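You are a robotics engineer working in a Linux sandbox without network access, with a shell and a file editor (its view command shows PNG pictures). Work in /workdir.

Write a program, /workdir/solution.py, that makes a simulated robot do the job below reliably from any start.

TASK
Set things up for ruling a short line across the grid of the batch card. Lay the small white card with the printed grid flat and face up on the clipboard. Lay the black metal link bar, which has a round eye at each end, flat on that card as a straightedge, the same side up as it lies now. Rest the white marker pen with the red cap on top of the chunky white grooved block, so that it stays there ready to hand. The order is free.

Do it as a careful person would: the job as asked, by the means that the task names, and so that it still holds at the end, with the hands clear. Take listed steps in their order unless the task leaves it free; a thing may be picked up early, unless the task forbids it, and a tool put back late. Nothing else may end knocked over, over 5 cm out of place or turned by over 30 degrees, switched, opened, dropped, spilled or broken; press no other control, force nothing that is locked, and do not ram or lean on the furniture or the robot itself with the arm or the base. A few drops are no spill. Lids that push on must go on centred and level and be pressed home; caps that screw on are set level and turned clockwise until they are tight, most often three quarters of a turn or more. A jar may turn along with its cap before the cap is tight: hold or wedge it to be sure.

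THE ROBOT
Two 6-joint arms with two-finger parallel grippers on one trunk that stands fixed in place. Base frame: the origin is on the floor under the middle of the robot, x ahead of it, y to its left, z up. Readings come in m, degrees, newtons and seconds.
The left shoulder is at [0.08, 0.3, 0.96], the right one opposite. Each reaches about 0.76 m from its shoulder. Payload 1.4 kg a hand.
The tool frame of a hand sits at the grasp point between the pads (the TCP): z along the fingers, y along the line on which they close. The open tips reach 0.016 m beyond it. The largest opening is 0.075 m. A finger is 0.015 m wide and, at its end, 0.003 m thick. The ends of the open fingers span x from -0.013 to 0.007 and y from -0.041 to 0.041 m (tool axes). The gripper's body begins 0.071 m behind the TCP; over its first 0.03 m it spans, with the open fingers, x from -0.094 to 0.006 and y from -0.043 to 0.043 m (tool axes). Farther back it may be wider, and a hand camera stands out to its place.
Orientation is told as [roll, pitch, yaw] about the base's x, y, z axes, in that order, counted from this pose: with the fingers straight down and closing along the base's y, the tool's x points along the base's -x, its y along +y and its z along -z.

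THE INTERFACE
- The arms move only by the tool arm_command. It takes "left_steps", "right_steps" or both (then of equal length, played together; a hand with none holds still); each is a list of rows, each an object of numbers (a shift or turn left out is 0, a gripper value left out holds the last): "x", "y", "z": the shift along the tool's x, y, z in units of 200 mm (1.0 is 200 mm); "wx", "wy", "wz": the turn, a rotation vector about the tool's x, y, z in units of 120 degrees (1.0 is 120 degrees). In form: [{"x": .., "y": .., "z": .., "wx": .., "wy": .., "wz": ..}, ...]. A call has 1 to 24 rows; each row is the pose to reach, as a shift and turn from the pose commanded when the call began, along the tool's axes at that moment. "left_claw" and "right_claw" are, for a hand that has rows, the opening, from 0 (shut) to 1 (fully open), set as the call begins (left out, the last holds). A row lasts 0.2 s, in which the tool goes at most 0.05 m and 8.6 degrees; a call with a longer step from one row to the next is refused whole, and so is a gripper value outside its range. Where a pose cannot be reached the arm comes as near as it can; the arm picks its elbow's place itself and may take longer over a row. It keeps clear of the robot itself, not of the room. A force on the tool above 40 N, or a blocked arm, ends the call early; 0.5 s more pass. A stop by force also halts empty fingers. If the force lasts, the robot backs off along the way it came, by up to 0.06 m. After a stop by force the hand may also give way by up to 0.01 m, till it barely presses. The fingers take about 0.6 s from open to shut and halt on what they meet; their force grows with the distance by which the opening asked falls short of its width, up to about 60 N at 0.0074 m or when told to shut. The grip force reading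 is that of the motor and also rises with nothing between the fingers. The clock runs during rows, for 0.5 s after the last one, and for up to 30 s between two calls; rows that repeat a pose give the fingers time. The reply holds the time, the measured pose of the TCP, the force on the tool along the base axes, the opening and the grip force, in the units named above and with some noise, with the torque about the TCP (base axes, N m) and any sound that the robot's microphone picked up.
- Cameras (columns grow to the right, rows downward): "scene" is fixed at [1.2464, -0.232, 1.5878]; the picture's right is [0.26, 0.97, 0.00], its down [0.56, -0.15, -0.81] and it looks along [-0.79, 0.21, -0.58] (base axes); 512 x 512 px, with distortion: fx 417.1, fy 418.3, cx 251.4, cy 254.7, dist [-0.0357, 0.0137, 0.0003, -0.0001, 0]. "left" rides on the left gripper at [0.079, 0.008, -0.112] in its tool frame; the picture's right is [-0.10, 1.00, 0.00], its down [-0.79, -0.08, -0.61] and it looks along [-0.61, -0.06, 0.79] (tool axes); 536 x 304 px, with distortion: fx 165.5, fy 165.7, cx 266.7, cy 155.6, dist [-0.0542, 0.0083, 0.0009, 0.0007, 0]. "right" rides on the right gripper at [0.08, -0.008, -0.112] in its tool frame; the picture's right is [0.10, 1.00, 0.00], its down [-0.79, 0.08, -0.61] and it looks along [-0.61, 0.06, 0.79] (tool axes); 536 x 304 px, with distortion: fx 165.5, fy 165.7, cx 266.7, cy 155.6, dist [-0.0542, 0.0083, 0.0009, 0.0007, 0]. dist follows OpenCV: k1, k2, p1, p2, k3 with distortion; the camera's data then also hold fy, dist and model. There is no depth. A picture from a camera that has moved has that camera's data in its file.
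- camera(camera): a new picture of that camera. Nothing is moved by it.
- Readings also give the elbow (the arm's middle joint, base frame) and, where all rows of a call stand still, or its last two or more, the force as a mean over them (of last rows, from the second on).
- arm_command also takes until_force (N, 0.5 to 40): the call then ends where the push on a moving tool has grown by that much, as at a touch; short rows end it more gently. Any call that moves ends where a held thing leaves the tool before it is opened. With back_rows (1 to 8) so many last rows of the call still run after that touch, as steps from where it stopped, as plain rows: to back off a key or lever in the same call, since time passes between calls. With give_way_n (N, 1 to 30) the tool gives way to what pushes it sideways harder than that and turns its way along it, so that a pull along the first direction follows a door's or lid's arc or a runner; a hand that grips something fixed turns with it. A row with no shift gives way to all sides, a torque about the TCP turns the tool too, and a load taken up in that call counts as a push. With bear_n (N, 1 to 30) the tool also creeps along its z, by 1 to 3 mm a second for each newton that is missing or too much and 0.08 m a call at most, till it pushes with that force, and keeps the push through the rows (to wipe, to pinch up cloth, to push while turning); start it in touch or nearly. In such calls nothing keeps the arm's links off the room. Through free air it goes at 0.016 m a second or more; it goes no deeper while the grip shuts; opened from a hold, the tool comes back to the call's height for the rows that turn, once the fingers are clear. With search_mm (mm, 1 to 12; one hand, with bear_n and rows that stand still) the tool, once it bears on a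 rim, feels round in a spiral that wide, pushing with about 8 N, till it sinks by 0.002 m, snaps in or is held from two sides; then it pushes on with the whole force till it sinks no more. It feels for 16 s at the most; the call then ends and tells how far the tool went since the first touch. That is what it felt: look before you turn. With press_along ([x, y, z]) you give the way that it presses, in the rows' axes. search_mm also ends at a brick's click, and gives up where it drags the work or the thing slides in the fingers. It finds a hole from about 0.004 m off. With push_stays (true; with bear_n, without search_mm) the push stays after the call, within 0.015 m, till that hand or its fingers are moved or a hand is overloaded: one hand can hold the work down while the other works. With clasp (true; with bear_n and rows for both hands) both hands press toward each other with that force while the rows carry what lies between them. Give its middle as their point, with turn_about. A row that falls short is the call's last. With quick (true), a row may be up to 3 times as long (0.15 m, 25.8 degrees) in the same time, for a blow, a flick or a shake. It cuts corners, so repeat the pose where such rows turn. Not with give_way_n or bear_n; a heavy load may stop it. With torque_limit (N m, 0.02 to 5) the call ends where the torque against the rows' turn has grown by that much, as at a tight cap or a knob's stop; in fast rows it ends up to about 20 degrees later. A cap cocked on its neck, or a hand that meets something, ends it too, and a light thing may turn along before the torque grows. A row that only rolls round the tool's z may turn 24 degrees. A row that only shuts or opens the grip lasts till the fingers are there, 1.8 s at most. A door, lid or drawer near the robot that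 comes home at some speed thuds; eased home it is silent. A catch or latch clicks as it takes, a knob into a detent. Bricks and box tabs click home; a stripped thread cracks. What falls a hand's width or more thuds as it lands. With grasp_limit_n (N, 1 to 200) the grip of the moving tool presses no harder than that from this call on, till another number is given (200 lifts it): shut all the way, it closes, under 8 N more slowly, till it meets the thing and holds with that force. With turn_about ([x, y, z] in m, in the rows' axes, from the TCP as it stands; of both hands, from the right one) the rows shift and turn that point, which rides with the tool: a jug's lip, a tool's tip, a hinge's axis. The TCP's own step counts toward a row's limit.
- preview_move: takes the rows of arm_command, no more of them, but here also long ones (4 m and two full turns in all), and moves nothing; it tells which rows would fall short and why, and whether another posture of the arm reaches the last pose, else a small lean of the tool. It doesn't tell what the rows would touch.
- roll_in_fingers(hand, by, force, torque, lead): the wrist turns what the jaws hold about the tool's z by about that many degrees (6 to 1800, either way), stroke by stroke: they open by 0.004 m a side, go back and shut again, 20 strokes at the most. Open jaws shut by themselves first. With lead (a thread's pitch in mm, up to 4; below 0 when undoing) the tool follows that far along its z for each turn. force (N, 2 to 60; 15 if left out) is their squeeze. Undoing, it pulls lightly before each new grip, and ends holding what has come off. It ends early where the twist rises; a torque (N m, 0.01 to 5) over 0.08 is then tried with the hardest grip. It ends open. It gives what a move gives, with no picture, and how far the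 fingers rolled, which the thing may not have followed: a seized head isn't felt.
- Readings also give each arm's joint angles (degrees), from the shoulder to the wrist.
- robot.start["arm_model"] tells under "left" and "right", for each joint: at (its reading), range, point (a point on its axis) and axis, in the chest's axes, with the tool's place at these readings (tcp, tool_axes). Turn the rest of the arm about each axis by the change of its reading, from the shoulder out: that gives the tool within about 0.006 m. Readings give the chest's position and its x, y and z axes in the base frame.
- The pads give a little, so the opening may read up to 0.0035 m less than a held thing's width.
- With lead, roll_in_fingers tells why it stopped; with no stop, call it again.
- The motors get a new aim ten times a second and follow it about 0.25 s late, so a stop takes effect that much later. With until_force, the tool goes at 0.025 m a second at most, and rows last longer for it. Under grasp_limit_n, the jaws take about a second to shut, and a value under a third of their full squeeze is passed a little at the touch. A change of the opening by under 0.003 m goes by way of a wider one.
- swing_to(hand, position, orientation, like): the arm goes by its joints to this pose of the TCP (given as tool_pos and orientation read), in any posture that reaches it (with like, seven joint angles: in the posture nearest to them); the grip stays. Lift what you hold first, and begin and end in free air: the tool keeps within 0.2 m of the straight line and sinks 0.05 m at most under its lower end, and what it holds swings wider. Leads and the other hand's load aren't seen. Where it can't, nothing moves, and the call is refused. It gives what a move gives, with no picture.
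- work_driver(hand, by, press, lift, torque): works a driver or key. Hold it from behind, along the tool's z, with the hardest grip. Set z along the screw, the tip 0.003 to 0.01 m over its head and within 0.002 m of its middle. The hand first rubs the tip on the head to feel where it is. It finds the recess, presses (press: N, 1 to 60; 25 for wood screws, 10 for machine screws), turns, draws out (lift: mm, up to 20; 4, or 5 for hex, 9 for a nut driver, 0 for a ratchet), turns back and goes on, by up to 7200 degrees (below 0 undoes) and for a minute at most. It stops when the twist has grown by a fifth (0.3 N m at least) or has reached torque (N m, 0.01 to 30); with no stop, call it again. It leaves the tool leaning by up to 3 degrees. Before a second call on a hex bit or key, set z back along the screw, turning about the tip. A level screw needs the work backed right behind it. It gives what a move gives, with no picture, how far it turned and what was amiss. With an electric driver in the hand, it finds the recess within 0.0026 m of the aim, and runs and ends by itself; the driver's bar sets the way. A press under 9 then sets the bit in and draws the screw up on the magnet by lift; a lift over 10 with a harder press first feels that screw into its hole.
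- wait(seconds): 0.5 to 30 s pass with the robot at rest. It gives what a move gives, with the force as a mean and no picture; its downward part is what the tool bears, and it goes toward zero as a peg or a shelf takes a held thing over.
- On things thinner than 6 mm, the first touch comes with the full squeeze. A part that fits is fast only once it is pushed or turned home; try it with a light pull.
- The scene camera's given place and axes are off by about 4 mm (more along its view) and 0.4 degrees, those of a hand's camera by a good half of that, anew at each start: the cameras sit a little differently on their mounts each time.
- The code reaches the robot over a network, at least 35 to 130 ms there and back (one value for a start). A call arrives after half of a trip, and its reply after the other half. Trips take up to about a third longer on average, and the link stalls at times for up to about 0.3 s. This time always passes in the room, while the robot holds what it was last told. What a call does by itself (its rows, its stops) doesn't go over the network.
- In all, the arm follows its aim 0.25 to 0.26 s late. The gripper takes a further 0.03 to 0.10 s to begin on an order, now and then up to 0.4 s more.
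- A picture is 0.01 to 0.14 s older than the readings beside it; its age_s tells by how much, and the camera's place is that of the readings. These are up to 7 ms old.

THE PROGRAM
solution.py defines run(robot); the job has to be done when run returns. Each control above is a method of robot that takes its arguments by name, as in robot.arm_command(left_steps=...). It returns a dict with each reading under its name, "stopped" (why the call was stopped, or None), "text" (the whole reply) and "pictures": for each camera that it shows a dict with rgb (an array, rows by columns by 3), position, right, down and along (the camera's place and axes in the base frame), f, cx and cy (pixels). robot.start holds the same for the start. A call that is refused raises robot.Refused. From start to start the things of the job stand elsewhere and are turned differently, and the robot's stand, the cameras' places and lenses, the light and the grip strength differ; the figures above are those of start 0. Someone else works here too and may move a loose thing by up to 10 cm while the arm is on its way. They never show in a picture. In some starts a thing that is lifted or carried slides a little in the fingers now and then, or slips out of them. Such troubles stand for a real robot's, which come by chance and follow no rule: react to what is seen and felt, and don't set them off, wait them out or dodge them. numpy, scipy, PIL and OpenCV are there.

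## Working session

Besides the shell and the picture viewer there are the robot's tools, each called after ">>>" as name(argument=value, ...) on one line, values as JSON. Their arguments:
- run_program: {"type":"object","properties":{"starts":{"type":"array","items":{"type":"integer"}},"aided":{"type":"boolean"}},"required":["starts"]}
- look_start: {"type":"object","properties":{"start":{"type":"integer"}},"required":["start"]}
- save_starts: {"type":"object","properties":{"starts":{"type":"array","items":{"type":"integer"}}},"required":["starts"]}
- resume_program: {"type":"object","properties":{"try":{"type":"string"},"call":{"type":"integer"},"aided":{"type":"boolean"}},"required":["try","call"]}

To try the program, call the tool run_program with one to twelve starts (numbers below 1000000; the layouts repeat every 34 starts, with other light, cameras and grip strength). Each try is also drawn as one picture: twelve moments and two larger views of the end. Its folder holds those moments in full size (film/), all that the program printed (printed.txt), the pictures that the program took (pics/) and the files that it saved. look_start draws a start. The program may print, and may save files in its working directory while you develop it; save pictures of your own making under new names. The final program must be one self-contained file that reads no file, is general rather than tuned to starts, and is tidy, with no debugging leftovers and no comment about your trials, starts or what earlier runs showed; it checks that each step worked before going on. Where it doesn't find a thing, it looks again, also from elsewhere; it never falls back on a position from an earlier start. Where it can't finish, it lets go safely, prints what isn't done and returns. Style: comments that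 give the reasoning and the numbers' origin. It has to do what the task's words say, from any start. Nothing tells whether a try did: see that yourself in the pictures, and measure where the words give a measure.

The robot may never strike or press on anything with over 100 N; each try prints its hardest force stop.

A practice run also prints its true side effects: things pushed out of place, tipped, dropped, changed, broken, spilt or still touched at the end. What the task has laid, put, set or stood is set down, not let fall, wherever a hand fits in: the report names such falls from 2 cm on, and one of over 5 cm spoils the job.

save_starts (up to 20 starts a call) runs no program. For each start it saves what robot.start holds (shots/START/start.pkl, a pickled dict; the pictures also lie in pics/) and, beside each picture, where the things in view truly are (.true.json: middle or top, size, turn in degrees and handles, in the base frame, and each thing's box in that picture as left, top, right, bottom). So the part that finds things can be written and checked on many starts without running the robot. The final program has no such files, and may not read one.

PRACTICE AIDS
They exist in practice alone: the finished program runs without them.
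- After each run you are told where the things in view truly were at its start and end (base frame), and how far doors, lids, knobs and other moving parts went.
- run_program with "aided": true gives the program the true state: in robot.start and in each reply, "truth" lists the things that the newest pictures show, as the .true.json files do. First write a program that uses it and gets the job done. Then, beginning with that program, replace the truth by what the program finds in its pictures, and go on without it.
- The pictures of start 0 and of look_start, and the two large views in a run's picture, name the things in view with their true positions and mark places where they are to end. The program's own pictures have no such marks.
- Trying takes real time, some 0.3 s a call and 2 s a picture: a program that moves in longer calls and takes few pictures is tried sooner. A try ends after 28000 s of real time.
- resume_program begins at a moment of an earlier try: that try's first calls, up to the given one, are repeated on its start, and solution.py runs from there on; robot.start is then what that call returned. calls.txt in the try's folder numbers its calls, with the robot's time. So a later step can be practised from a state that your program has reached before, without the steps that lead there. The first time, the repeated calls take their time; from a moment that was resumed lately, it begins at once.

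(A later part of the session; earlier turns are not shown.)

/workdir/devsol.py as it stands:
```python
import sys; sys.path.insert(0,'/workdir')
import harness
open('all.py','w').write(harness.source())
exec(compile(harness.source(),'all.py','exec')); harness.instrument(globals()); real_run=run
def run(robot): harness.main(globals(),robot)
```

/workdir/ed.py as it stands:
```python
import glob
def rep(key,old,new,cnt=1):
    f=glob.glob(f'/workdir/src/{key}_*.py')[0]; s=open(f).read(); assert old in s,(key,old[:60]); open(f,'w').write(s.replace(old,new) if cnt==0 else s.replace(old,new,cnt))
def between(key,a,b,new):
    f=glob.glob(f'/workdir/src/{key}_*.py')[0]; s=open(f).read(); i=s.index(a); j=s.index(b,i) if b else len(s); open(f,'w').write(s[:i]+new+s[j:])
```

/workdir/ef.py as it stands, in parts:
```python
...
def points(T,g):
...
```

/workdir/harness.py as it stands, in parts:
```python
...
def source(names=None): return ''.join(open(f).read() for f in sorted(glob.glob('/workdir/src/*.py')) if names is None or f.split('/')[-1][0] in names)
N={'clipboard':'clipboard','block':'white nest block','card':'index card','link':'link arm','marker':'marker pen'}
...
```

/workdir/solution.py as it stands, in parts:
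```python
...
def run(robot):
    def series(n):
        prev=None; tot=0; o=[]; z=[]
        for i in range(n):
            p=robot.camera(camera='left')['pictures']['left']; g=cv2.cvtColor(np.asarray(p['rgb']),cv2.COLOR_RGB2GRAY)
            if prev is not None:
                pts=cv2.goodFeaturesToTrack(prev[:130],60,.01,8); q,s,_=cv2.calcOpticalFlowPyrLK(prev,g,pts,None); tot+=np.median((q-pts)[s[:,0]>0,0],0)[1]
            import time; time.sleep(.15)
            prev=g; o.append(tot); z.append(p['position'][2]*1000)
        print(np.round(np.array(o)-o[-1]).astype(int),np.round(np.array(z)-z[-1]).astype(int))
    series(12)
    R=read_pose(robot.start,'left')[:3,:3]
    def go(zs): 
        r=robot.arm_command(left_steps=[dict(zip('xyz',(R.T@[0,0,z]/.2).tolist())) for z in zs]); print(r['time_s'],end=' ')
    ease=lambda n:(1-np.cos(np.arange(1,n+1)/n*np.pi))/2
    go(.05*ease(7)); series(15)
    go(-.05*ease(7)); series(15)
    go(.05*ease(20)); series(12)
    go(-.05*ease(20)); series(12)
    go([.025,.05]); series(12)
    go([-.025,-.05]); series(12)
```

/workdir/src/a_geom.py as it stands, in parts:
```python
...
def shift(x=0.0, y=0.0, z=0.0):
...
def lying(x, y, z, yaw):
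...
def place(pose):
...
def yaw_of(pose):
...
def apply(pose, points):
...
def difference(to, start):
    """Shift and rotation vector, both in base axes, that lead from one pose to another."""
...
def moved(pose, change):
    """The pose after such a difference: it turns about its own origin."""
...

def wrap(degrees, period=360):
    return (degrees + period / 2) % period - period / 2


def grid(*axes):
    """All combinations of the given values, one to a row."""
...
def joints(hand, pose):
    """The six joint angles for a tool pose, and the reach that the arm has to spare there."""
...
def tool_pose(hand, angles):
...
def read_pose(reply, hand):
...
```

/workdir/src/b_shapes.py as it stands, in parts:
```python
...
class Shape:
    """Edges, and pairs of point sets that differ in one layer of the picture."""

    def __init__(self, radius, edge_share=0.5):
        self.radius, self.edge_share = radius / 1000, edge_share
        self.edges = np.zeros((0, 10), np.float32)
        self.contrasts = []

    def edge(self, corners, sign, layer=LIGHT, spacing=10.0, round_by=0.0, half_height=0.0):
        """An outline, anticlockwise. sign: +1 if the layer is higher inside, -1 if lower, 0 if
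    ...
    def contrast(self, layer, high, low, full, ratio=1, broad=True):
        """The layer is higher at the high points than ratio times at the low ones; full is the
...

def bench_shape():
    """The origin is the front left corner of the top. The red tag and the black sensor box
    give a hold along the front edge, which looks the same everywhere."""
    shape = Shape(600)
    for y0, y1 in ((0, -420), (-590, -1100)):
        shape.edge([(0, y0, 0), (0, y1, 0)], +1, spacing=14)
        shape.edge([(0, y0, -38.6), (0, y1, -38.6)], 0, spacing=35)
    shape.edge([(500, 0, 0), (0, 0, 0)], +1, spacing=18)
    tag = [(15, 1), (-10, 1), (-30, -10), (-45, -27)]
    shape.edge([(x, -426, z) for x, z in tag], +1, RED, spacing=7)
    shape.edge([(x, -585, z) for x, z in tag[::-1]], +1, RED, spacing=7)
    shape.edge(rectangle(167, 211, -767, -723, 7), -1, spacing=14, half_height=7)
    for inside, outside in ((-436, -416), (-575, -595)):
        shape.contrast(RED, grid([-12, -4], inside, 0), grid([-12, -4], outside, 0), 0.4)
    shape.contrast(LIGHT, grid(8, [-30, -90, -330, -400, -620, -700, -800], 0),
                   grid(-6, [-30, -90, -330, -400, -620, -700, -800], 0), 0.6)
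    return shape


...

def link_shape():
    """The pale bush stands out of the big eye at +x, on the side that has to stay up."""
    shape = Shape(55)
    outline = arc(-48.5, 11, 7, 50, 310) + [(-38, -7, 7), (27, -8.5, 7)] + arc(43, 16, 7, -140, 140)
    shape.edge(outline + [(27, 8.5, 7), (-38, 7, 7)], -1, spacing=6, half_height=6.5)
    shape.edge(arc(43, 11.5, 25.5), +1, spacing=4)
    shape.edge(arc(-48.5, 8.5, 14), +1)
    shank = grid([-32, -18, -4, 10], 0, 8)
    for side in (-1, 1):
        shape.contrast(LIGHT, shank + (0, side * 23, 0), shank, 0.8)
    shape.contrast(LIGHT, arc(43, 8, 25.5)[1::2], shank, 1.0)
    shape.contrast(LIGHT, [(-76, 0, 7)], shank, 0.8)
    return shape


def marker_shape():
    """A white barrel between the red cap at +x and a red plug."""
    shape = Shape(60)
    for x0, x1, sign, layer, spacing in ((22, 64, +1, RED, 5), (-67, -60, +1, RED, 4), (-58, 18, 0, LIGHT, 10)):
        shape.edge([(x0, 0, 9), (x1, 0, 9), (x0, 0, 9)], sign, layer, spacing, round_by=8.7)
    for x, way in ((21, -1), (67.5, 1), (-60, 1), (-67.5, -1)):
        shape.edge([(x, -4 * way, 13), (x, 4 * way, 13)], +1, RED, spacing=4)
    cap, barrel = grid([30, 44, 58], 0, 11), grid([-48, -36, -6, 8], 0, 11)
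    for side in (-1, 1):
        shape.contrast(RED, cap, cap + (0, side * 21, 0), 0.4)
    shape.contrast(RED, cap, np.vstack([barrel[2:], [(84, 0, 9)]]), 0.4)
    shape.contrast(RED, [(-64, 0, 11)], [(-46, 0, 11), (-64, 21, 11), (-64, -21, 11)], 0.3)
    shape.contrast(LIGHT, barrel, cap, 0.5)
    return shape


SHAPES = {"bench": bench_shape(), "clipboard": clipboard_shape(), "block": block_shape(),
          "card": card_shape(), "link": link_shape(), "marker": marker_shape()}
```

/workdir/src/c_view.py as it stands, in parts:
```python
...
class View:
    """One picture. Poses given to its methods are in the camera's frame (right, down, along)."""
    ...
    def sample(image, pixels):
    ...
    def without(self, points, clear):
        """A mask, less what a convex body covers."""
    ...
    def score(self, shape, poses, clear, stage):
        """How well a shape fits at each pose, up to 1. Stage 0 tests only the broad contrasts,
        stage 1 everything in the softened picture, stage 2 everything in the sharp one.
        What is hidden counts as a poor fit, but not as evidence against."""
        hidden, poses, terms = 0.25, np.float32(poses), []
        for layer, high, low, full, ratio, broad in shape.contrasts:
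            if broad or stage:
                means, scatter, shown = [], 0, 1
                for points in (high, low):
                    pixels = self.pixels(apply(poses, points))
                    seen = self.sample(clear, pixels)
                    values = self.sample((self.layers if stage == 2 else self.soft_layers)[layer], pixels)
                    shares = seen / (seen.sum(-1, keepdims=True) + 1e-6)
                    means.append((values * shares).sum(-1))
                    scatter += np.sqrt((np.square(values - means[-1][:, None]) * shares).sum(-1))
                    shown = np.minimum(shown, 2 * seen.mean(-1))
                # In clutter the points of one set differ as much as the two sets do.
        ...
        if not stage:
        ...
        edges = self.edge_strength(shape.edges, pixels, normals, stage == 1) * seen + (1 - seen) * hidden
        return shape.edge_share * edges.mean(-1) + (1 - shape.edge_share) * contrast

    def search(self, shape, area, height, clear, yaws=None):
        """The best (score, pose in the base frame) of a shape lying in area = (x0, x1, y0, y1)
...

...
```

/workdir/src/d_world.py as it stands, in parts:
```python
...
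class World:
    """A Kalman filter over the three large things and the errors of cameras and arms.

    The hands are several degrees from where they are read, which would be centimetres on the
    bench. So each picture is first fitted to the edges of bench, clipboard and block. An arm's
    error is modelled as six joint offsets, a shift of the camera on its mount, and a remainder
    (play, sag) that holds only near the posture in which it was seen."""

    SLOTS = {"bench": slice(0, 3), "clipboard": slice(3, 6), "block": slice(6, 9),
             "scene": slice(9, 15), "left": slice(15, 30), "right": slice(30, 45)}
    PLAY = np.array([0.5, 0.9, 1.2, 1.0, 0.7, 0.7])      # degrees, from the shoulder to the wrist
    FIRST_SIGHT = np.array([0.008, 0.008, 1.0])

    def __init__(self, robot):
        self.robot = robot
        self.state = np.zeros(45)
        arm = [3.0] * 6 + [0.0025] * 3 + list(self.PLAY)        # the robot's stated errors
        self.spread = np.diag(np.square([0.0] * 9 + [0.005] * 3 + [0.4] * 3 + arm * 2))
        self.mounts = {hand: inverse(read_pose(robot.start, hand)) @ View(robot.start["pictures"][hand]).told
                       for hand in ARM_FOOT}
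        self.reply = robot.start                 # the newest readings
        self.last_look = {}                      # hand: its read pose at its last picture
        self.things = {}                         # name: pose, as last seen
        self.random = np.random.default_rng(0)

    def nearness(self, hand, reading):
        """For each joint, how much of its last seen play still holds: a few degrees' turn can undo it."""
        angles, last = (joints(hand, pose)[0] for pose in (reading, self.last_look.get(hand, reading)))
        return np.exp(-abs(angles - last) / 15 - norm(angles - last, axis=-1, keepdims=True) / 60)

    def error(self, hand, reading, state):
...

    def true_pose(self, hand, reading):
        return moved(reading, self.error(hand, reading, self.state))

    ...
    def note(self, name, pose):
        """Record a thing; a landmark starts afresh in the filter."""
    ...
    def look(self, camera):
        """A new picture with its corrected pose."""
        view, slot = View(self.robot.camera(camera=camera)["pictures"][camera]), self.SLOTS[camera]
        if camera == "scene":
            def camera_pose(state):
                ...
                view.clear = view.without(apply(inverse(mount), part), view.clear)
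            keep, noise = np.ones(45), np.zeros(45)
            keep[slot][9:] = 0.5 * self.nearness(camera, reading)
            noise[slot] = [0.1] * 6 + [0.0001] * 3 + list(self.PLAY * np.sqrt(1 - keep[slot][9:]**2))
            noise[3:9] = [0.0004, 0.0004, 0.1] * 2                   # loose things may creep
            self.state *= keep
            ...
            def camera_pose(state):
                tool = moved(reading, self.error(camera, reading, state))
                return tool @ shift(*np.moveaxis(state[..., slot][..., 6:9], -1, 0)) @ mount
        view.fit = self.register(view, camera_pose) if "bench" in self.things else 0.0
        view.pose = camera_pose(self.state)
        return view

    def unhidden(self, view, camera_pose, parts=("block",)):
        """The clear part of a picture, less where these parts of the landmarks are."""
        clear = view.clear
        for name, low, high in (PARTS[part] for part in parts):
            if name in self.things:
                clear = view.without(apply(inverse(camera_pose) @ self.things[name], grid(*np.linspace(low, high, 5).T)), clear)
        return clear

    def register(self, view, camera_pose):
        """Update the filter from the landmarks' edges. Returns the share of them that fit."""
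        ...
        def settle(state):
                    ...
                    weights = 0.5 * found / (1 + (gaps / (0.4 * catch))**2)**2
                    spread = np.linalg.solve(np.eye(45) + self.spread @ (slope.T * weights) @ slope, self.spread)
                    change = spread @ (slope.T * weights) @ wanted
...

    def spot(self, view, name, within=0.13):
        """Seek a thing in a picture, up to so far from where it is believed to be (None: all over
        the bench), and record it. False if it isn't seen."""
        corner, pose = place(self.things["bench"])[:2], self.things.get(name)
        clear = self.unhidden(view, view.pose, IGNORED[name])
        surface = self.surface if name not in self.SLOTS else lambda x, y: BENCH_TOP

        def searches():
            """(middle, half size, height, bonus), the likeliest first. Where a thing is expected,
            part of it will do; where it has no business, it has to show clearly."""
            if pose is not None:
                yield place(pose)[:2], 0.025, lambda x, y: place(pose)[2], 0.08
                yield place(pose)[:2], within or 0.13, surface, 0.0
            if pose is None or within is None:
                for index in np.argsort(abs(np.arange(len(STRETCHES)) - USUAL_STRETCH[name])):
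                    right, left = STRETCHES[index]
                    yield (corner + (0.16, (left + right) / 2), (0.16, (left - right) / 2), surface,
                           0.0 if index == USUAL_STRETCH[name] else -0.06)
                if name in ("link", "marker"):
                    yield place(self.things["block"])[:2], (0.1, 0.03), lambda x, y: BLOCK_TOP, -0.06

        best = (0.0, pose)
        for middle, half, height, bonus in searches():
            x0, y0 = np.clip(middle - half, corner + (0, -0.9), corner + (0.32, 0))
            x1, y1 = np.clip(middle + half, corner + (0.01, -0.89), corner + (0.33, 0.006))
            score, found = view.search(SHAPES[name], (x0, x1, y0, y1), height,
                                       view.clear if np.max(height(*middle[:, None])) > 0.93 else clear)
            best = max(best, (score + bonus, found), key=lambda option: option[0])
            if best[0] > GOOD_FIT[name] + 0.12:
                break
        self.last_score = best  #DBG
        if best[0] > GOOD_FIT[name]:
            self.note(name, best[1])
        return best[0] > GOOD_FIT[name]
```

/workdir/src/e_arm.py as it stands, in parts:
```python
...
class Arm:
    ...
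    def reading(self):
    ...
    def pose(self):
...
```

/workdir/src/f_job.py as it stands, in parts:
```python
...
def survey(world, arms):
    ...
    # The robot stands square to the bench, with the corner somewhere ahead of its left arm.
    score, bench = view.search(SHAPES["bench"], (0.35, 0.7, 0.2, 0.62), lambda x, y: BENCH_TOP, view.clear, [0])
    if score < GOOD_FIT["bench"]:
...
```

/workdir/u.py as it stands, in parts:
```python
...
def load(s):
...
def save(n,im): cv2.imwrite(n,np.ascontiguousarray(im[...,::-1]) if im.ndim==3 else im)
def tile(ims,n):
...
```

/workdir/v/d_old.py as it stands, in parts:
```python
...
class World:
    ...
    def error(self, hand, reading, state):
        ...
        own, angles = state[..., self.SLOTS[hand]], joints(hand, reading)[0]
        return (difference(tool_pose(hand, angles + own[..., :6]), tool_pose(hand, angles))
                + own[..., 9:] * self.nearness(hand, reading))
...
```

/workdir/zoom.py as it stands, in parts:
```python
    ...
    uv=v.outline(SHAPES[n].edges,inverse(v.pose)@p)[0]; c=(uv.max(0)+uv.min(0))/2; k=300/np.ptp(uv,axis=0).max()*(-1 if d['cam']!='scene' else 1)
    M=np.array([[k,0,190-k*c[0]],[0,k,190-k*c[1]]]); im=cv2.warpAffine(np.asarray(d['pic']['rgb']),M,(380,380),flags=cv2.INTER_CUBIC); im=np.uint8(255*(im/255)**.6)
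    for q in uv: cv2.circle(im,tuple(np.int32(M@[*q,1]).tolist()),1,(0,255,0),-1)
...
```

```bash
cd /workdir && cp v/d_old.py src/d_world.py && cat > t8.py <<'E'
import os,json; os.environ['OMP_NUM_THREADS']=os.environ['OPENBLAS_NUM_THREADS']='1'
from harness import *
exec(source('abcd')); cv2.setNumThreads(1)
from multiprocessing import Pool
class R:
    def camera(s,camera): return s.r
World.REMAINDER=np.array([.006,.006,.006,1,1,1])
def one(r):
    L=pickle.load(open(r+'/log.pkl','rb')); rb=R(); rb.start=L[0][2]; w=World(rb); O=[]; prev={}
    T={t['name']:t for t in rb.start['truth']}
    o=np.array(T['red tag']['centre'][:2])-[.493,-.095]+[.5,.407]; w.note('bench',lying(*o,.9,0))
    for n in('clipboard','block'): w.note(n,lying(*T[N[n]]['centre'][:2],.9,T[N[n]]['yaw'])@shift(0,-.0075*(n=='clipboard')))
    w.spread[:3,:3]*=.001; w.spread[3:9,3:9]*=.05
    for i,(n,k,rep) in enumerate(L[:135]):
        if n=='arm_command': w.reply=rep
        if n=='camera' and k['camera']!='scene':
            h=k['camera']; rb.r=rep; v=w.look(h); m=inverse(w.mounts[h]); O.append((i,h,v.fit,v.told@m,v.pose@m))
    return r,O,{h:w.state[w.SLOTS[h]] for h in ARM_FOOT}
with Pool(2) as p: X=p.map(one,sorted(glob.glob('runs/005_*')+glob.glob('runs/01[01]_*')))
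pickle.dump(X,open('v/x.pkl','wb'))
E
time python3 t8.py; cat > t9.py <<'E'
from harness import *
exec(source('a'))
X=pickle.load(open('v/x.pkl','rb'))
from scipy.optimize import least_squares
def J(h,rd,q): a=joints(h,rd)[0]; return difference(tool_pose(h,a+q),tool_pose(h,a))
M={'joint':(6,lambda h,rd,p:J(h,rd,p)),
 'cart':(6,lambda h,rd,p:np.tile(p*[.0015,.0015,.0015,1,1,1],(len(rd),1))),
 'jrot+pos':(9,lambda h,rd,p:J(h,rd,p[:6])*[0,0,0,1,1,1]+np.r_[p[6:9]*.0015,0,0,0]),
 'jrot+jpos':(15,lambda h,rd,p:J(h,rd,p[:6])*[0,0,0,1,1,1]+np.r_[p[6:9]*.001,0,0,0]+J(h,rd,p[9:]*.15)),
 'tool+jpos':(12,lambda h,rd,p:np.c_[np.tile(p[:3]*.001,(len(rd),1)),rd[:,:3,:3]@p[3:6]]+J(h,rd,p[6:]*.15))}
res={m:[] for m in M}
for r,O,S in X:
  for h in ARM_FOOT:
    o=[x for x in O if x[1]==h and x[2]>.48 and min(joints(h,x[3])[1],joints(h,x[4])[1])>.015]
    if len(o)<7: continue
    rd,tr=np.array([x[3] for x in o]),np.array([x[4] for x in o]); s=f'{r[5:]} {h[0]} {len(o)}'
    for m,(n,f) in M.items():
        C=shift(.08,0,-.11)
        def g(p): return difference(tr,moved(rd,f(h,rd,p[:n]))@shift(*p[n:]*.0008))*np.repeat([1e3,1],3)
        q=least_squares(lambda p:np.r_[(g(p)/np.repeat([1.5,.3],3)).ravel(),p/3],np.zeros(n+3),loss='soft_l1').x; e=g(q); res[m].append(e); s+=f' | {np.median(norm(e[:,:3],axis=1)):.1f} {np.median(norm(e[:,3:],axis=1)):.2f}'
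        if m=='jrot+pos': Q=q
    print(s,Q[:6],Q[6:9]*1.5)
for m in M: print(m,np.percentile(abs(np.vstack(res[m])),[68,95],axis=0).round(2).tolist())
E
python3 t9.py | sed 's/  */ /g'
```

```text
005_start11 l 7 | 2.4 0.28 | 3.3 0.48 | 3.2 0.26 | 2.8 0.27 | 2.0 0.23 [-0.1 0.9 0.9 0.9 2.9 -1.3] [-1.6 -1.9 -1.6]
005_start11 r 10 | 3.2 0.69 | 3.7 0.84 | 3.7 0.49 | 2.2 0.50 | 2.4 0.55 [-0.1 -1.3 -1.3 -1.3 -0.3 -0.7] [-3.6 -0.7 5.5]
005_start2 l 10 | 1.7 0.28 | 2.5 0.40 | 2.5 0.28 | 1.9 0.28 | 1.8 0.22 [ 0.1 0.5 0.5 0.5 0.3 -1.5] [-1.7 2.3 -2.7]
005_start2 r 10 | 2.2 0.53 | 2.3 0.57 | 2.3 0.46 | 2.4 0.46 | 2.3 0.41 [-1. 0. 0. 0. 0.2 1. ] [ 0.1 -4. -6. ]
005_start21 l 10 | 2.6 0.36 | 2.6 0.90 | 2.5 0.29 | 1.9 0.30 | 2.1 0.25 [-0.2 -0.5 -0.5 -0.5 0.8 4.7] [-0.9 -5.4 2.6]
005_start21 r 10 | 2.5 0.48 | 3.5 0.75 | 3.4 0.46 | 2.0 0.46 | 2.2 0.44 [-0.7 0.2 0.2 0.2 -0.7 2.6] [ 1.6 -6.8 -6.8]
005_start4 l 11 | 2.3 0.35 | 2.3 0.56 | 2.3 0.32 | 2.3 0.32 | 2.0 0.34 [ 0.5 0. 0. 0. -1.3 3.7] [-2.1 -2.5 1.9]
005_start4 r 10 | 4.0 0.36 | 3.7 0.59 | 3.7 0.36 | 3.2 0.36 | 3.4 0.38 [-0.5 1. 1. 1. -0.5 0.4] [ 1.3 -4.2 -13.6]
010_start0 l 8 | 2.1 0.37 | 1.6 0.53 | 1.6 0.38 | 1.4 0.38 | 1.8 0.40 [ 0.7 0.4 0.4 0.4 -1.6 0.1] [-2.6 2.1 0.1]
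010_start0 r 18 | 2.4 0.64 | 3.2 0.79 | 3.2 0.63 | 1.8 0.63 | 2.2 0.46 [-0.5 -0.3 -0.3 -0.3 0.9 -0.1] [-2. -2.7 -1. ]
011_start1 l 10 | 3.2 0.38 | 4.0 0.80 | 3.9 0.41 | 2.5 0.40 | 2.3 0.42 [ 1.4 1.5 1.5 1.5 -2.1 1.8] [ -2.3 0.9 -10.9]
011_start1 r 17 | 2.4 0.56 | 3.6 1.13 | 3.6 0.46 | 2.5 0.47 | 2.6 0.41 [-1. -0.4 -0.4 -0.4 1.2 -2.3] [-1. -0.7 0.2]
011_start2 r 26 | 3.9 0.88 | 3.1 1.13 | 3.1 0.85 | 3.6 0.85 | 3.4 0.81 [ 0.3 0.4 0.4 0.4 -0.6 1.8] [ 1.5 -3.2 -2.4]
011_start3 l 19 | 2.8 0.52 | 2.5 0.56 | 2.5 0.54 | 2.4 0.54 | 2.6 0.61 [-0.3 0.1 0.1 0.1 0.8 0.9] [-1.5 -0.9 1.9]
011_start3 r 18 | 4.4 0.72 | 4.6 0.67 | 4.6 0.67 | 3.4 0.67 | 3.9 0.57 [-0.3 0.1 0.1 0.1 -0.1 0.1] [ 1. -2.6 -4.4]
011_start4 l 9 | 1.6 0.39 | 1.6 0.44 | 1.6 0.37 | 1.5 0.37 | 1.7 0.39 [ 0.5 0. 0. 0. -1.7 3.7] [-4.1 -1.4 3.7]
011_start4 r 21 | 6.4 0.59 | 8.1 1.08 | 8.5 0.59 | 3.5 0.58 | 3.5 0.61 [-0.5 1.1 1.1 1.1 -0.6 0.3] [ 7.1 -4.7 -10.9]
011_start5 r 13 | 3.8 0.41 | 2.5 0.83 | 2.5 0.37 | 2.6 0.37 | 2.6 0.32 [ 0.6 -0.5 -0.5 -0.5 -1.2 -1.4] [-1.9 0.7 -0.9]
011_start6 l 9 | 2.6 0.37 | 1.9 0.90 | 1.9 0.35 | 2.2 0.35 | 1.9 0.29 [-0.6 1.2 1.2 1.2 -1.8 -7.2] [-1.4 5.5 -7.3]
011_start6 r 21 | 4.8 0.59 | 2.8 1.23 | 2.8 0.65 | 2.3 0.65 | 2.4 0.51 [ 0.9 -0.9 -0.9 -0.9 -1.8 2.1] [-2.2 -1.3 3.4]
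011_start7 r 22 | 3.6 0.78 | 3.5 0.74 | 3.5 0.76 | 3.4 0.76 | 3.5 0.80 [ 0.8 0.1 0.1 0.1 -1.3 0.2] [ 1.1 -4.5 -3. ]
011_start8 l 12 | 6.8 0.53 | 6.6 0.85 | 6.6 0.54 | 6.3 0.54 | 3.9 0.54 [-0.2 -1.5 -1.5 -1.5 -1. 2. ] [-3. -0.8 3.2]
011_start8 r 13 | 5.2 0.98 | 5.4 3.12 | 5.3 0.93 | 1.3 0.94 | 2.7 0.71 [-0. 1.6 1.6 1.6 -1.1 0.4] [ 7.8 -0.9 -11.1]
joint [[1.88, 2.39, 2.08, 0.34, 0.46, 0.29], [4.26, 5.78, 4.6, 0.74, 0.89, 0.66]]
cart [[1.86, 2.08, 2.33, 0.7, 0.5, 0.39], [6.17, 5.46, 5.72, 1.75, 1.15, 0.92]]
jrot+pos [[1.89, 2.08, 2.35, 0.34, 0.41, 0.26], [6.16, 5.46, 5.53, 0.73, 0.84, 0.65]]
jrot+jpos [[1.47, 1.61, 1.58, 0.34, 0.41, 0.26], [3.85, 4.08, 3.91, 0.73, 0.84, 0.65]]
tool+jpos [[1.44, 1.75, 1.82, 0.33, 0.36, 0.28], [3.71, 4.18, 3.78, 0.75, 0.71, 0.66]]
real	1m26.071s
user	2m34.856s
sys	0m3.675s
```

```bash
cd /workdir && python3 - <<'E'
s=open('solution.py').read()
s=s.replace("sleep(.15)","sleep(.4)").replace("series(12)","series(3)",1)
s=s[:s.index("    go(.05*ease(7))")]+'''    for n in (4,6,9,13):
        go(.05*np.arange(1,n+1)/n); series(6)
        go(-.05*np.arange(1,n+1)/n); series(6)
    go([.02]); series(5)
    go([-.02]); series(5)
'''
open('solution.py','w').write(s)
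s=open('t9.py').read()
a=s.index("M={"); b=s.index("res={")
s=s[:a]+'''def T_(rd,p): return np.c_[np.zeros((len(rd),3)),rd[:,:3,:3]@p]
M={'t+j+b':(12,lambda h,rd,p:np.r_[p[:3]*.001,0,0,0]+T_(rd,p[3:6])+J(h,rd,p[6:]*.15)),
't+j':(9,lambda h,rd,p:T_(rd,p[:3])+J(h,rd,p[3:]*.2)),
't+j.1':(9,lambda h,rd,p:T_(rd,p[:3])+J(h,rd,p[3:]*.1)),
't+b':(6,lambda h,rd,p:T_(rd,p[:3])+np.r_[p[3:6]*.0015,0,0,0])}
'''+s[b:].replace("if m=='jrot+pos': Q=q","if m=='t+b': Q=q").replace("print(s,Q[:6],Q[6:9]*1.5)","print(s[:15],Q[:3],Q[3:6]*1.5,end=';') if '011' in r else 0")
open('t9.py','w').write(s)
E
python3 t9.py | sed 's/  */ /g'
```

```text
011_start1 l 10 [1.2 4.3 0.7] [ -2.1 0.8 -11.1];011_start1 r 17 [-0.7 -0.7 -1.6] [-1. -0.7 0.1];011_start2 r 26 [0.4 0.6 1.5] [ 1.5 -3.1 -2.5];011_start3 l 19 [-0.5 0. 1.1] [-1.4 -0.9 1.9];011_start3 r 18 [0.1 0. 0.3] [ 1. -2.6 -4.4];011_start4 l 9 [1.5 0.1 3.1] [-4. -1.3 3.6];011_start4 r 21 [0.6 3. 0.7] [ 8.2 -4.3 -12. ];011_start5 r 13 [ 0.1 -1.3 -2.1] [-1.9 0.7 -0.9];011_start6 l 9 [ 2.3 3.4 -7.1] [-1.4 5.5 -7.3];011_start6 r 21 [ 1.7 -2.2 1.5] [-2.2 -1.3 3.3];011_start7 r 22 [ 0.5 0.3 -0.3] [ 1.1 -4.5 -3. ];011_start8 l 12 [ 1.1 -4. 2. ] [-2.9 -0.6 2.1];011_start8 r 13 [0.6 2. 0.6] [ 7.3 -1.3 -10.1];t+j+b [[1.44, 1.75, 1.82, 0.33, 0.36, 0.28], [3.71, 4.18, 3.78, 0.75, 0.71, 0.66]]
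t+j [[1.86, 2.41, 1.87, 0.34, 0.37, 0.29], [4.49, 5.97, 4.12, 0.94, 0.75, 0.64]]
t+j.1 [[1.92, 2.44, 1.85, 0.36, 0.4, 0.29], [5.27, 6.22, 4.18, 0.98, 0.85, 0.68]]
t+b [[1.95, 2.08, 2.28, 0.63, 0.84, 0.49], [6.31, 5.42, 5.61, 2.36, 3.17, 1.9]]
```

>>> resume_program(try="011_start8", call=81)

```text
start 8: the program ran to its end; ended at 192 s after 71 calls; force stops 0; side effects: none; picture: runs/015_start8/film.png
truly, at the start (base frame, m): index card middle [0.575, -0.338, 0.901], turned 32.0 degrees; clipboard middle [0.636, -0.013, 0.91], turned 2.0 degrees; link arm middle [0.653, 0.348, 0.907], turned 5.0 degrees; marker pen middle [0.62, 0.3, 0.909], turned 0.0 degrees; white nest block middle [0.633, 0.212, 0.935], turned -2.0 degrees; near fixture clamp middle [0.587, -0.537, 1.013], turned to 31.0 degrees (shut 0.0, open 95.0); black link arm bush middle [0.696, 0.352, 0.92], slid to 0.0 (shut 0.0, open 0.01); near fixture swing stop middle [0.72, -0.413, 1.043], turned to -90.0 degrees (shut -90.0, open 0.0); red tag middle [0.493, -0.095, 0.879], turned 0.0 degrees; sensor lead middle [0.781, -0.5, 0.931]; thin grey lead middle [0.794, 0.127, 0.906]
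truly, at the end (base frame, m): index card middle [0.595, 0.027, 0.906], turned -3.0 degrees; clipboard middle [0.632, -0.016, 0.91], turned 3.0 degrees; link arm middle [0.653, 0.348, 0.907], turned 5.0 degrees; marker pen middle [0.62, 0.3, 0.909], turned 0.0 degrees; white nest block middle [0.633, 0.212, 0.935], turned -2.0 degrees; black link arm bush middle [0.696, 0.352, 0.92], slid to 0.0 (shut 0.0, open 0.01); thin grey lead middle [0.792, 0.124, 0.906]; red tag middle [0.493, -0.095, 0.879], turned 0.0 degrees; near fixture clamp middle [0.587, -0.537, 1.013], turned to 31.0 degrees (shut 0.0, open 95.0); near fixture swing stop middle [0.72, -0.413, 1.043], turned to -90.0 degrees (shut -90.0, open 0.0); round sensor connector middle [0.731, -0.183, 0.91], turned 8.0 degrees
truly, parts that move: near fixture clamp turns from 0 (shut) to 95 (open) degrees: 31 at the start, 31 to 31 on the way, 31 at the end; black link arm bush slides from 0 (shut) to 10 (open) mm: 0 at the start, 0 to 0 on the way, 0 at the end; near fixture swing stop turns from -90 (shut) to 0 (open) degrees: -90 at the start, -90 to -90 on the way, -90 at the end
[34 24  0] [-2 -6  0]
148.5 [-30 -24  -6   0   0   0] [2 2 2 0 0 0]
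152.6 [40 30  4  0  0  0] [ 1 -2  0  0  0  0]
157.1 [-32 -24  -8   0   0   0] [3 1 1 0 0 0]
161.6 [36 26  0  0  0  0] [ 0 -4  0  0  0  0]
166.7 [-17  -1   0   0   0   0] [2 0 0 0 0 0]
171.8 [5 0 0 0 0 0] [-1  0  0  0  0  0]
177.7 [-19 -15   0   0   0   0] [0 2 0 0 0 0]
183.5 [0 0 0 0 0 0] [0 0 0 0 0 0]
187.0 [0 0 0 0 0] [0 0 0 0 0]
190.0 [0 0 0 0 0] [0 0 0 0 0]
```

```bash
cd /workdir && cp devsol.py solution.py && cat > e3.py <<'E'
from ed import *
# ---- shapes
rep('b','''    def __init__(self, radius, edge_share=0.5):
        self.radius, self.edge_share = radius / 1000, edge_share
''','''    def __init__(self, radius, edge_share=0.5, knob=()):
        self.radius, self.edge_share = radius / 1000, edge_share
        self.knob = np.float32(knob) / 1000      # a ball (x, y, z, radius) that hides lower parts
''')
rep('b','''

def bench_shape''','''
    def past_knob(self, points, poses):
        """1 for each point that the knob leaves in sight of a camera at the origin, else 0."""
        if not len(self.knob):
            return np.ones(len(points), np.float32)
        rays, knob = apply(poses, points), apply(poses, self.knob[None, :3])
        share = np.minimum((rays * knob).sum(-1, keepdims=True) / (rays * rays).sum(-1, keepdims=True), 1)
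        return np.float32((norm(rays * share - knob, axis=-1) > self.knob[3]) | (points[:, 2] > self.knob[2]))


def bench_shape''')
between('b','def link_shape','SHAPES = ','''def link_shape():
    """The pale bush stands out of the big eye at +x, on the side that has to stay up."""
    shape = Shape(55, knob=(43, 0, 20.5, 12.5))
    outline = arc(-48.5, 11.2, 7, 50, 310) + [(27, -10.7, 7)] + arc(43, 16.4, 7, -135, 135)
    shape.edge(outline + [(-38, 7.7, 7)], -1, spacing=7, half_height=6.7)
    for x, wall, top, ring, hole in ((43, 16, 25.3, 12, 4.8), (-48.5, 11, 14, 8.5, 3.8)):
        shape.edge([(x, 0, 1), (x, 0, 13), (x, 0, 1)], -1, spacing=6, round_by=wall)
        shape.edge(arc(x, ring, top), +1)
        shape.edge(arc(x, hole, top)[::2], -1)
    shank, eye = grid([-26, -14, -2, 10], 0, 12), arc(43, 14.5, 5)[1:]
    for side in (-1, 1):
        shape.contrast(LIGHT, grid([-32, -18, -4, 10], side * 24, 8), shank, 0.8)
    shape.contrast(LIGHT, arc(43, 8, 25.3)[1::2], np.vstack([shank, eye]), 1.0)
    shape.contrast(LIGHT, arc(-48.5, 28, 7, 126, 234), shank, 0.8)
    return shape


def marker_shape():
    """A white barrel between the red cap at +x and a red plug."""
    shape = Shape(60)
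    for x0, x1, radius, sign, layer, spacing in ((22, 62, 9.2, +1, RED, 5), (-67, -60, 8.2, +1, RED, 4),
                                                 (-58, 18, 8.2, 0, LIGHT, 10)):
        shape.edge([(x0, 0, 9), (x1, 0, 9), (x0, 0, 9)], sign, layer, spacing, round_by=radius)
    for x, z, radius, way in ((21, 17, 0, -1), (-60, 17, 0, 1), (57.5, 9, 10.5, 1), (-59, 9, 10.5, -1)):
        shape.edge([(x, -4 * way, z), (x, 4 * way, z)], +1, RED, spacing=2.5, round_by=radius)
    cap, barrel = grid([32, 44, 56], 0, 14), grid([-46, -36, -6, 6], 0, 14)
    for side in (-1, 1):
        shape.contrast(RED, cap, cap + (0, side * 22, -3), 0.4)
    shape.contrast(RED, cap, np.vstack([barrel[2:], [(95, 0, 9)]]), 0.4)
    shape.contrast(RED, [(-64, 0, 15)], [(-46, 0, 14), (-64, 21, 11), (-64, -21, 11)], 0.25)
    shape.contrast(LIGHT, barrel, cap, 0.5)
    return shape


''')
# ---- view
rep('c','''                    seen = self.sample(clear, pixels)
                    values''','''                    seen = self.sample(clear, pixels) * shape.past_knob(points, poses)
                    values''')
rep('c',"shown = np.minimum(shown, 2 * seen.mean(-1))","shown = np.minimum(shown, 2.5 * seen.mean(-1))")
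rep('c','''        return shape.edge_share * edges.mean(-1) + (1 - shape.edge_share) * contrast
''','''        counted = shape.past_knob(shape.edges[:, :3], poses)
        return shape.edge_share * (edges * counted).sum(-1) / counted.sum(-1) + (1 - shape.edge_share) * contrast
''')
between('c','    def search(',None,'''    def search(self, shape, pose_at, low, high, clear):
        """The best (score, pose in the base frame) among pose_at(*shifts, angle) with arguments
        from low to high. The peaks of a 6 mm grid are climbed in ever finer steps."""
        to_camera = inverse(self.pose)
        mm = np.array([0.001] * (len(low) - 1) + [np.degrees(0.0013 / shape.radius)])

        def rate(spots, stage):
            flat = spots.reshape(-1, len(mm))
            parts = [self.score(shape, to_camera @ pose_at(*flat[i:i + 4000].T), clear, stage)
                     for i in range(0, len(flat), 4000)]
            return np.concatenate(parts).reshape(spots.shape[:-1])

        axes = [np.linspace(a, b, round((b - a) / step) + 1) for a, b, step in zip(low, high, 6 * mm)]
        spots = np.stack(np.meshgrid(*axes), -1)
        few = spots[..., 0].size < 2000          # then the costly test can be afforded at once
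        scores = rate(spots, int(few))
        peaks = few | (scores == maximum_filter(scores, 3, mode="nearest"))
        spots, scores = spots[peaks], scores[peaks]
        steps = grid(*np.outer(mm, [0, -1, 1]))
        rounds = [(6, 2, 1), (6, 1.5, 2)] if few else [(300, 3, 0), (60, 3, 1), (30, 3, 1), (15, 2, 1), (15, 1.5, 2)]
        for keep, step, stage in rounds + [(6, 1.5, 2), (4, 1, 2), (3, 1, 2), (2, 0.5, 2)]:
            spots = spots[np.argsort(-scores)[:keep]]
            if keep in (30, 15):                 # most shapes fit nearly as well end for end
                spots = np.vstack([spots, spots[:3] + np.append(0 * mm[1:], 180)])
            trials = spots[:, None] + steps * step
            rated = rate(trials, stage)
            spots, scores = trials[np.arange(len(trials)), rated.argmax(1)], rated.max(1)
        return scores.max(), pose_at(*spots[scores.argmax(), :, None])[0]

''')
# ---- world
between('d','    The hands are several','    def nearness','''    The hands are several degrees from where they are read, which would be centimetres on the
    bench. So each picture is first fitted to the edges of bench, clipboard and block. An arm's
    error is modelled as a turn of the hand about its TCP, a shift of the whole arm, small joint
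    offsets, a shift of the camera on its mount, and a remainder (play, sag) that holds only
    near the posture in which it was seen."""

    SIZE = 57
    SLOTS = {"bench": slice(0, 3), "clipboard": slice(3, 6), "block": slice(6, 9),
             "scene": slice(9, 15), "left": slice(15, 36), "right": slice(36, SIZE)}
    TURN, SHIFT, JOINTS, MOUNT, REST = slice(0, 3), slice(3, 6), slice(6, 12), slice(12, 15), slice(15, 21)
    REMAINDER = np.array([0.0025] * 3 + [0.4] * 3)
    FIRST_SIGHT = np.array([0.008, 0.008, 1.0])

    def __init__(self, robot):
        self.robot = robot
        self.state = np.zeros(self.SIZE)
        arm = [3.0] * 3 + [0.003] * 3 + [0.5] * 6 + [0.002] * 3 + list(self.REMAINDER)    # the robot's stated errors
        self.spread = np.diag(np.square([0.0] * 9 + [0.005] * 3 + [0.4] * 3 + arm * 2))
        self.mounts = {hand: inverse(read_pose(robot.start, hand)) @ View(robot.start["pictures"][hand]).told
                       for hand in ARM_FOOT}
        self.reply = robot.start                 # the newest readings
        self.last_look = {}                      # hand: its read pose at its last picture
        self.things = {}                         # name: pose, as last seen
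        self.loads = {}                          # hand: corners of what it holds, in tool axes
        self.random = np.random.default_rng(0)

''')
between('d','        return (difference(tool_pose(hand, angles + own','    def true_pose','''        turned = (reading[..., :3, :3] @ own[..., self.TURN, None])[..., 0]
        return (np.concatenate(np.broadcast_arrays(own[..., self.SHIFT], turned), -1)
                + difference(tool_pose(hand, angles + own[..., self.JOINTS]), tool_pose(hand, angles))
                + own[..., self.REST] * self.nearness(hand, reading))

''')
rep('d','''        view, slot = View(''','''        if camera != "scene":                    # the hand sways for a second after a move
            self.reply = self.robot.wait(seconds=1.0)
        view, slot = View(''')
between('d','            keep, noise = np.ones(45)','            noise[3:9]','''            keep, noise = np.ones(self.SIZE), np.zeros(self.SIZE)
            keep[slot][self.REST] = 0.9 * self.nearness(camera, reading)
            noise[slot][self.REST] = self.REMAINDER * np.sqrt(1 - keep[slot][self.REST]**2)
            noise[slot][self.TURN] = 0.1
''')
rep('d','[..., 6:9], -1, 0)) @ mount\n','[..., self.MOUNT], -1, 0)) @ mount\n')
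rep('d','''        view.fit = self.register(view, camera_pose) if "bench" in self.things else 0.0
        view.pose = camera_pose(self.state)
''','''        clear = view.clear
        if camera in self.loads:
            view.clear = view.without(apply(inverse(mount), self.loads[camera]), clear)
        view.fit = self.register(view, camera_pose) if "bench" in self.things else 0.0
        view.pose, view.clear = camera_pose(self.state), clear
''')
rep('d','np.eye(45)','np.eye(self.SIZE)')
between('d','    def spot(',None,'''    def spot(self, view, name, within=0.13):
        """Seek a thing in a picture, up to so far from where it is believed to be (None: all over
        the bench), and record it. False if it isn't seen."""
        corner, pose = place(self.things["bench"])[:2], self.things.get(name)
        clear = self.unhidden(view, view.pose, IGNORED[name])
        surface = self.surface if name not in self.SLOTS else lambda x, y: BENCH_TOP

        def search(middle, half, height, yaws=(0, 355)):
            low = np.clip(middle - half, corner + (-0.01, -0.9), corner + (0.32, 0))
            high = np.clip(middle + half, corner + (0.01, -0.89), corner + (0.33, 0.006))
            return view.search(SHAPES[name], lambda x, y, yaw: lying(x, y, height(x, y), yaw), (*low, yaws[0]),
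                               (*high, yaws[1]), view.clear if np.max(height(*middle[:, None])) > 0.93 else clear)

        def results():
            """The likeliest places first, each with an allowance: where a thing is expected,
            part of it will do; where it has no business, it has to show clearly."""
            if pose is not None:
                yield *search(place(pose)[:2], 0.012, lambda x, y: place(pose)[2], yaw_of(pose) + np.array([-7, 7])), 0.15
                if within != 0:
                    yield *search(place(pose)[:2], within or 0.13, surface), 0.0
            if pose is None or within is None:
                for index in np.argsort(abs(np.arange(len(STRETCHES)) - USUAL_STRETCH[name])):
                    right, left = STRETCHES[index]
                    yield (*search(corner + (0.16, (left + right) / 2), (0.16, (left - right) / 2), surface),
                           0.0 if index == USUAL_STRETCH[name] else -0.06)
                if name in ("link", "marker"):
                    yield *search(place(self.things["block"])[:2], (0.1, 0.03), lambda x, y: BLOCK_TOP), -0.06

        best, found = 0.0, None
        self.tried = []  #DBG
        for score, candidate, allowance in results():
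            self.tried.append((score, candidate))  #DBG
            if score > max(GOOD_FIT[name] - allowance, best + 0.03):
                best, found = score, candidate
            if best > GOOD_FIT[name] + 0.05:
                break
        self.last_score = (best, found) if best else self.tried[0]  #DBG
        if found is None:
            return False
        # The filter knows a landmark better than one picture does, unless it has been moved.
        if pose is None or name not in self.SLOTS or apart(found, pose) > 0.008:
            self.note(name, found)
        return True
''')
rep('a','''def wrap(''','''def apart(one, other):
    """How far apart two poses are; a degree counts as 1.5 mm, as at the end of a hand-sized thing."""
    return norm(difference(one, other) * np.repeat([1, 0.0015], 3), axis=-1)


def wrap(''')
rep('f','view.search(SHAPES["bench"], (0.35, 0.7, 0.2, 0.62), lambda x, y: BENCH_TOP, view.clear, [0])','''view.search(SHAPES["bench"], lambda x, y, yaw: lying(x, y, BENCH_TOP, yaw),
                               (0.35, 0.2, 0), (0.7, 0.62, 0), view.clear)''')
E
python3 e3.py; cat > rep.py <<'E'
# rep.py name rundirs...: re-register all pictures of aided runs with the present code -> v/name.pkl
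import os; os.environ['OMP_NUM_THREADS']=os.environ['OPENBLAS_NUM_THREADS']='1'
from harness import *
exec(source('abcd')); cv2.setNumThreads(1)
from multiprocessing import Pool
class R:
    def camera(s,camera): return s.r
    def wait(s,seconds): return s.last
def one(r):
    L=pickle.load(open(r+'/log.pkl','rb')); rb=R(); rb.last=rb.start=L[0][2]; w=World(rb); D=[]; T={}
    for i,(n,k,rep) in enumerate(L):
        T.update({t['name']:t for t in rep.get('truth',[])})
        if n=='arm_command': rb.last=w.reply=rep
        if n=='camera' and 'block' in k['things'] and i<150:
            if not w.things:
                for m in('bench','clipboard','block'): w.note(m,k['things'][m])
            c=k['camera']; rb.r=rep; v=w.look(c); f=[f[0] for f in k['finds']]
            D.append(dict(tag=f"{r.split('start')[1]}.{i}",cam=c,pic=rep['pictures'][c],pose=v.pose,clear=v.clear>0,things=dict(w.things),T=dict(T),finds=f,width=k['width'],mount=w.mounts.get(c),fit=v.fit,old=k['fit']))
    return D
with Pool(2) as p: D=sum(p.map(one,sys.argv[2:]),[])
pickle.dump(D,open(f'v/{sys.argv[1]}.pkl','wb')); print(len(D),np.percentile([[d['old'],d['fit']] for d in D],[2,5,10,50],axis=0).T.round(2).tolist())
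E
python3 rep.py ds1 runs/010_start0 runs/011_start*
cat > bench2.py <<'E'
# tight and wide search on views in which the program sought the thing
import os; os.environ['OMP_NUM_THREADS']=os.environ['OPENBLAS_NUM_THREADS']='1'
from harness import *
exec(source('abcd')); cv2.setNumThreads(1)
from multiprocessing import Pool
D=[d for f in sys.argv[1].split(',') for d in pickle.load(open(f'v/{f}.pkl','rb'))]
for n in GOOD_FIT: GOOD_FIT[n]=2
def one(a):
    i,n=a; d=D[i]; v=View(d['pic']); v.pose=d['pose']; v.clear=np.float32(d['clear']); w=World.__new__(World); w.things={k:d['things'][k] for k in('bench','clipboard','block')}
    t=d['T'][N[n]]; z=t['foot_top_z'][0]; P=w.things[n]=lying(*t['centre'][:2],z,t['yaw']) if n not in w.SLOTS else w.things[n]; w.spot(v,n); (s0,p0),(s1,p1)=w.tried
    return d['tag'],s0,(place(inverse(P)@p0)*1e3)[:2]*np.sign(P[0,0]),s1,apart(p1,P)<.03
with Pool(2) as pool:
  for n in sys.argv[2:]:
    seen={}
    for i,d in enumerate(D):
        if N[n] in d['T'] and (n in d.get('finds',[]) or d['cam']=='scene') and d['T'][N[n]].get('tilt',0)<3: seen.setdefault((d['tag'].split('.')[0],*np.round(place(d['pose'])/.03)),i)
    R=pool.map(one,[(i,n) for i in seen.values()]); E=np.array([r[2] for r in R])
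    print(n,len(R),'tight',np.percentile([r[1] for r in R],[5,25,50]).round(2).tolist(),'err',E.mean(0),E.std(0),'lowest',[f'{r[0]}:{r[1]:.2f}' for r in sorted(R,key=lambda r:r[1])[:8]])
    print('   wide missed',[f'{r[0]}:{r[1]:.2f}/{r[3]:.2f}' for r in R if not r[4]][:16],flush=True)
E
time python3 bench2.py ds0,ds1 link marker card
```

```text
444 [[0.21, 0.35, 0.44, 0.55], [0.2, 0.35, 0.44, 0.55]]
link 89 tight [0.71, 0.77, 0.82] err [0.5 0.2] [3.2 2.9] lowest ['7.132:0.36', '7.128:0.43', '8.74:0.49', '7.148:0.69', '3.104:0.70', '3.4:0.71', '1.70:0.72', 's31:0.73']
   wide missed ['7.128:0.43/0.52', '7.132:0.36/0.53', '8.74:0.49/0.67']
marker 80 tight [0.38, 0.77, 0.82] err [-0.   0.2] [5.  2.6] lowest ['8.82:0.14', '8.86:0.18', 's24:0.25', '3.4:0.38', 's3:0.38', 's30:0.38', 's39:0.41', 's4:0.63']
   wide missed ['s24:0.25/0.30', 's30:0.38/0.47', '0.123:0.74/0.43', '1.100:0.73/0.28', '3.100:0.77/0.32', '4.123:0.81/0.34', '5.92:0.76/0.30', '6.120:0.80/0.30', '7.124:0.74/0.49', '8.82:0.14/0.57', '8.86:0.18/0.56']
card 133 tight [0.54, 0.69, 0.77] err [ 0.7 -0.4] [3.7 3.5] lowest ['6.4:0.24', 's6:0.24', '8.69:0.37', 's21:0.46', '4.60:0.49', '4.73:0.53', '1.114:0.53', '5.107:0.54']
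   wide missed ['s6:0.24/0.48', 's21:0.46/0.46', '1.58:0.63/0.55', '1.114:0.53/0.53', '4.60:0.49/0.54', '4.73:0.53/0.59', '6.4:0.24/0.46', '6.135:0.57/0.58', '8.69:0.37/0.56']
real	1m24.603s
user	2m27.529s
sys	0m1.951s
```

```bash
cd /workdir && sed -i 's/; im=np.uint8(255\*(im\/255)\*\*.6)//' zoom.py && python3 zoom.py ds0,ds1 card 6.4 s21 4.60 4.73 1.58 6.135 1.114 5.107
```

```text
(no output)
```

View /workdir/v/a.png

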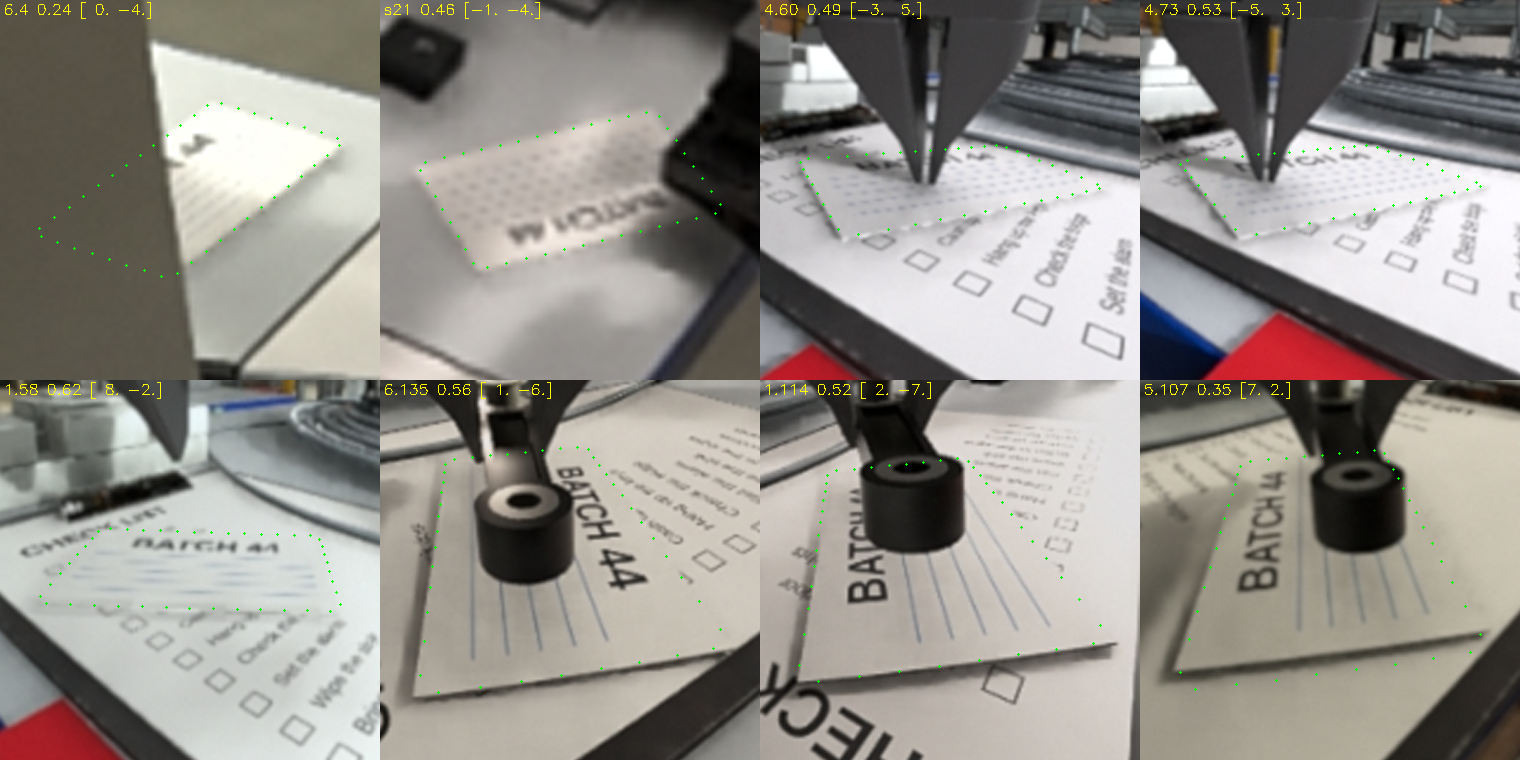

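```bash
cd /workdir && python3 - <<'E'
from u import *
ims=[]
for s in range(40):
    d,T=load(s); im=cv2.resize(np.asarray(d['pictures']['scene']['rgb'])[128:],(180,135),interpolation=cv2.INTER_AREA); cv2.putText(im,str(s),(2,12),0,.4,(255,255,0),1); ims.append(im)
save('v/a.png',tile(ims,8))
E
```

```text
(no output)
```

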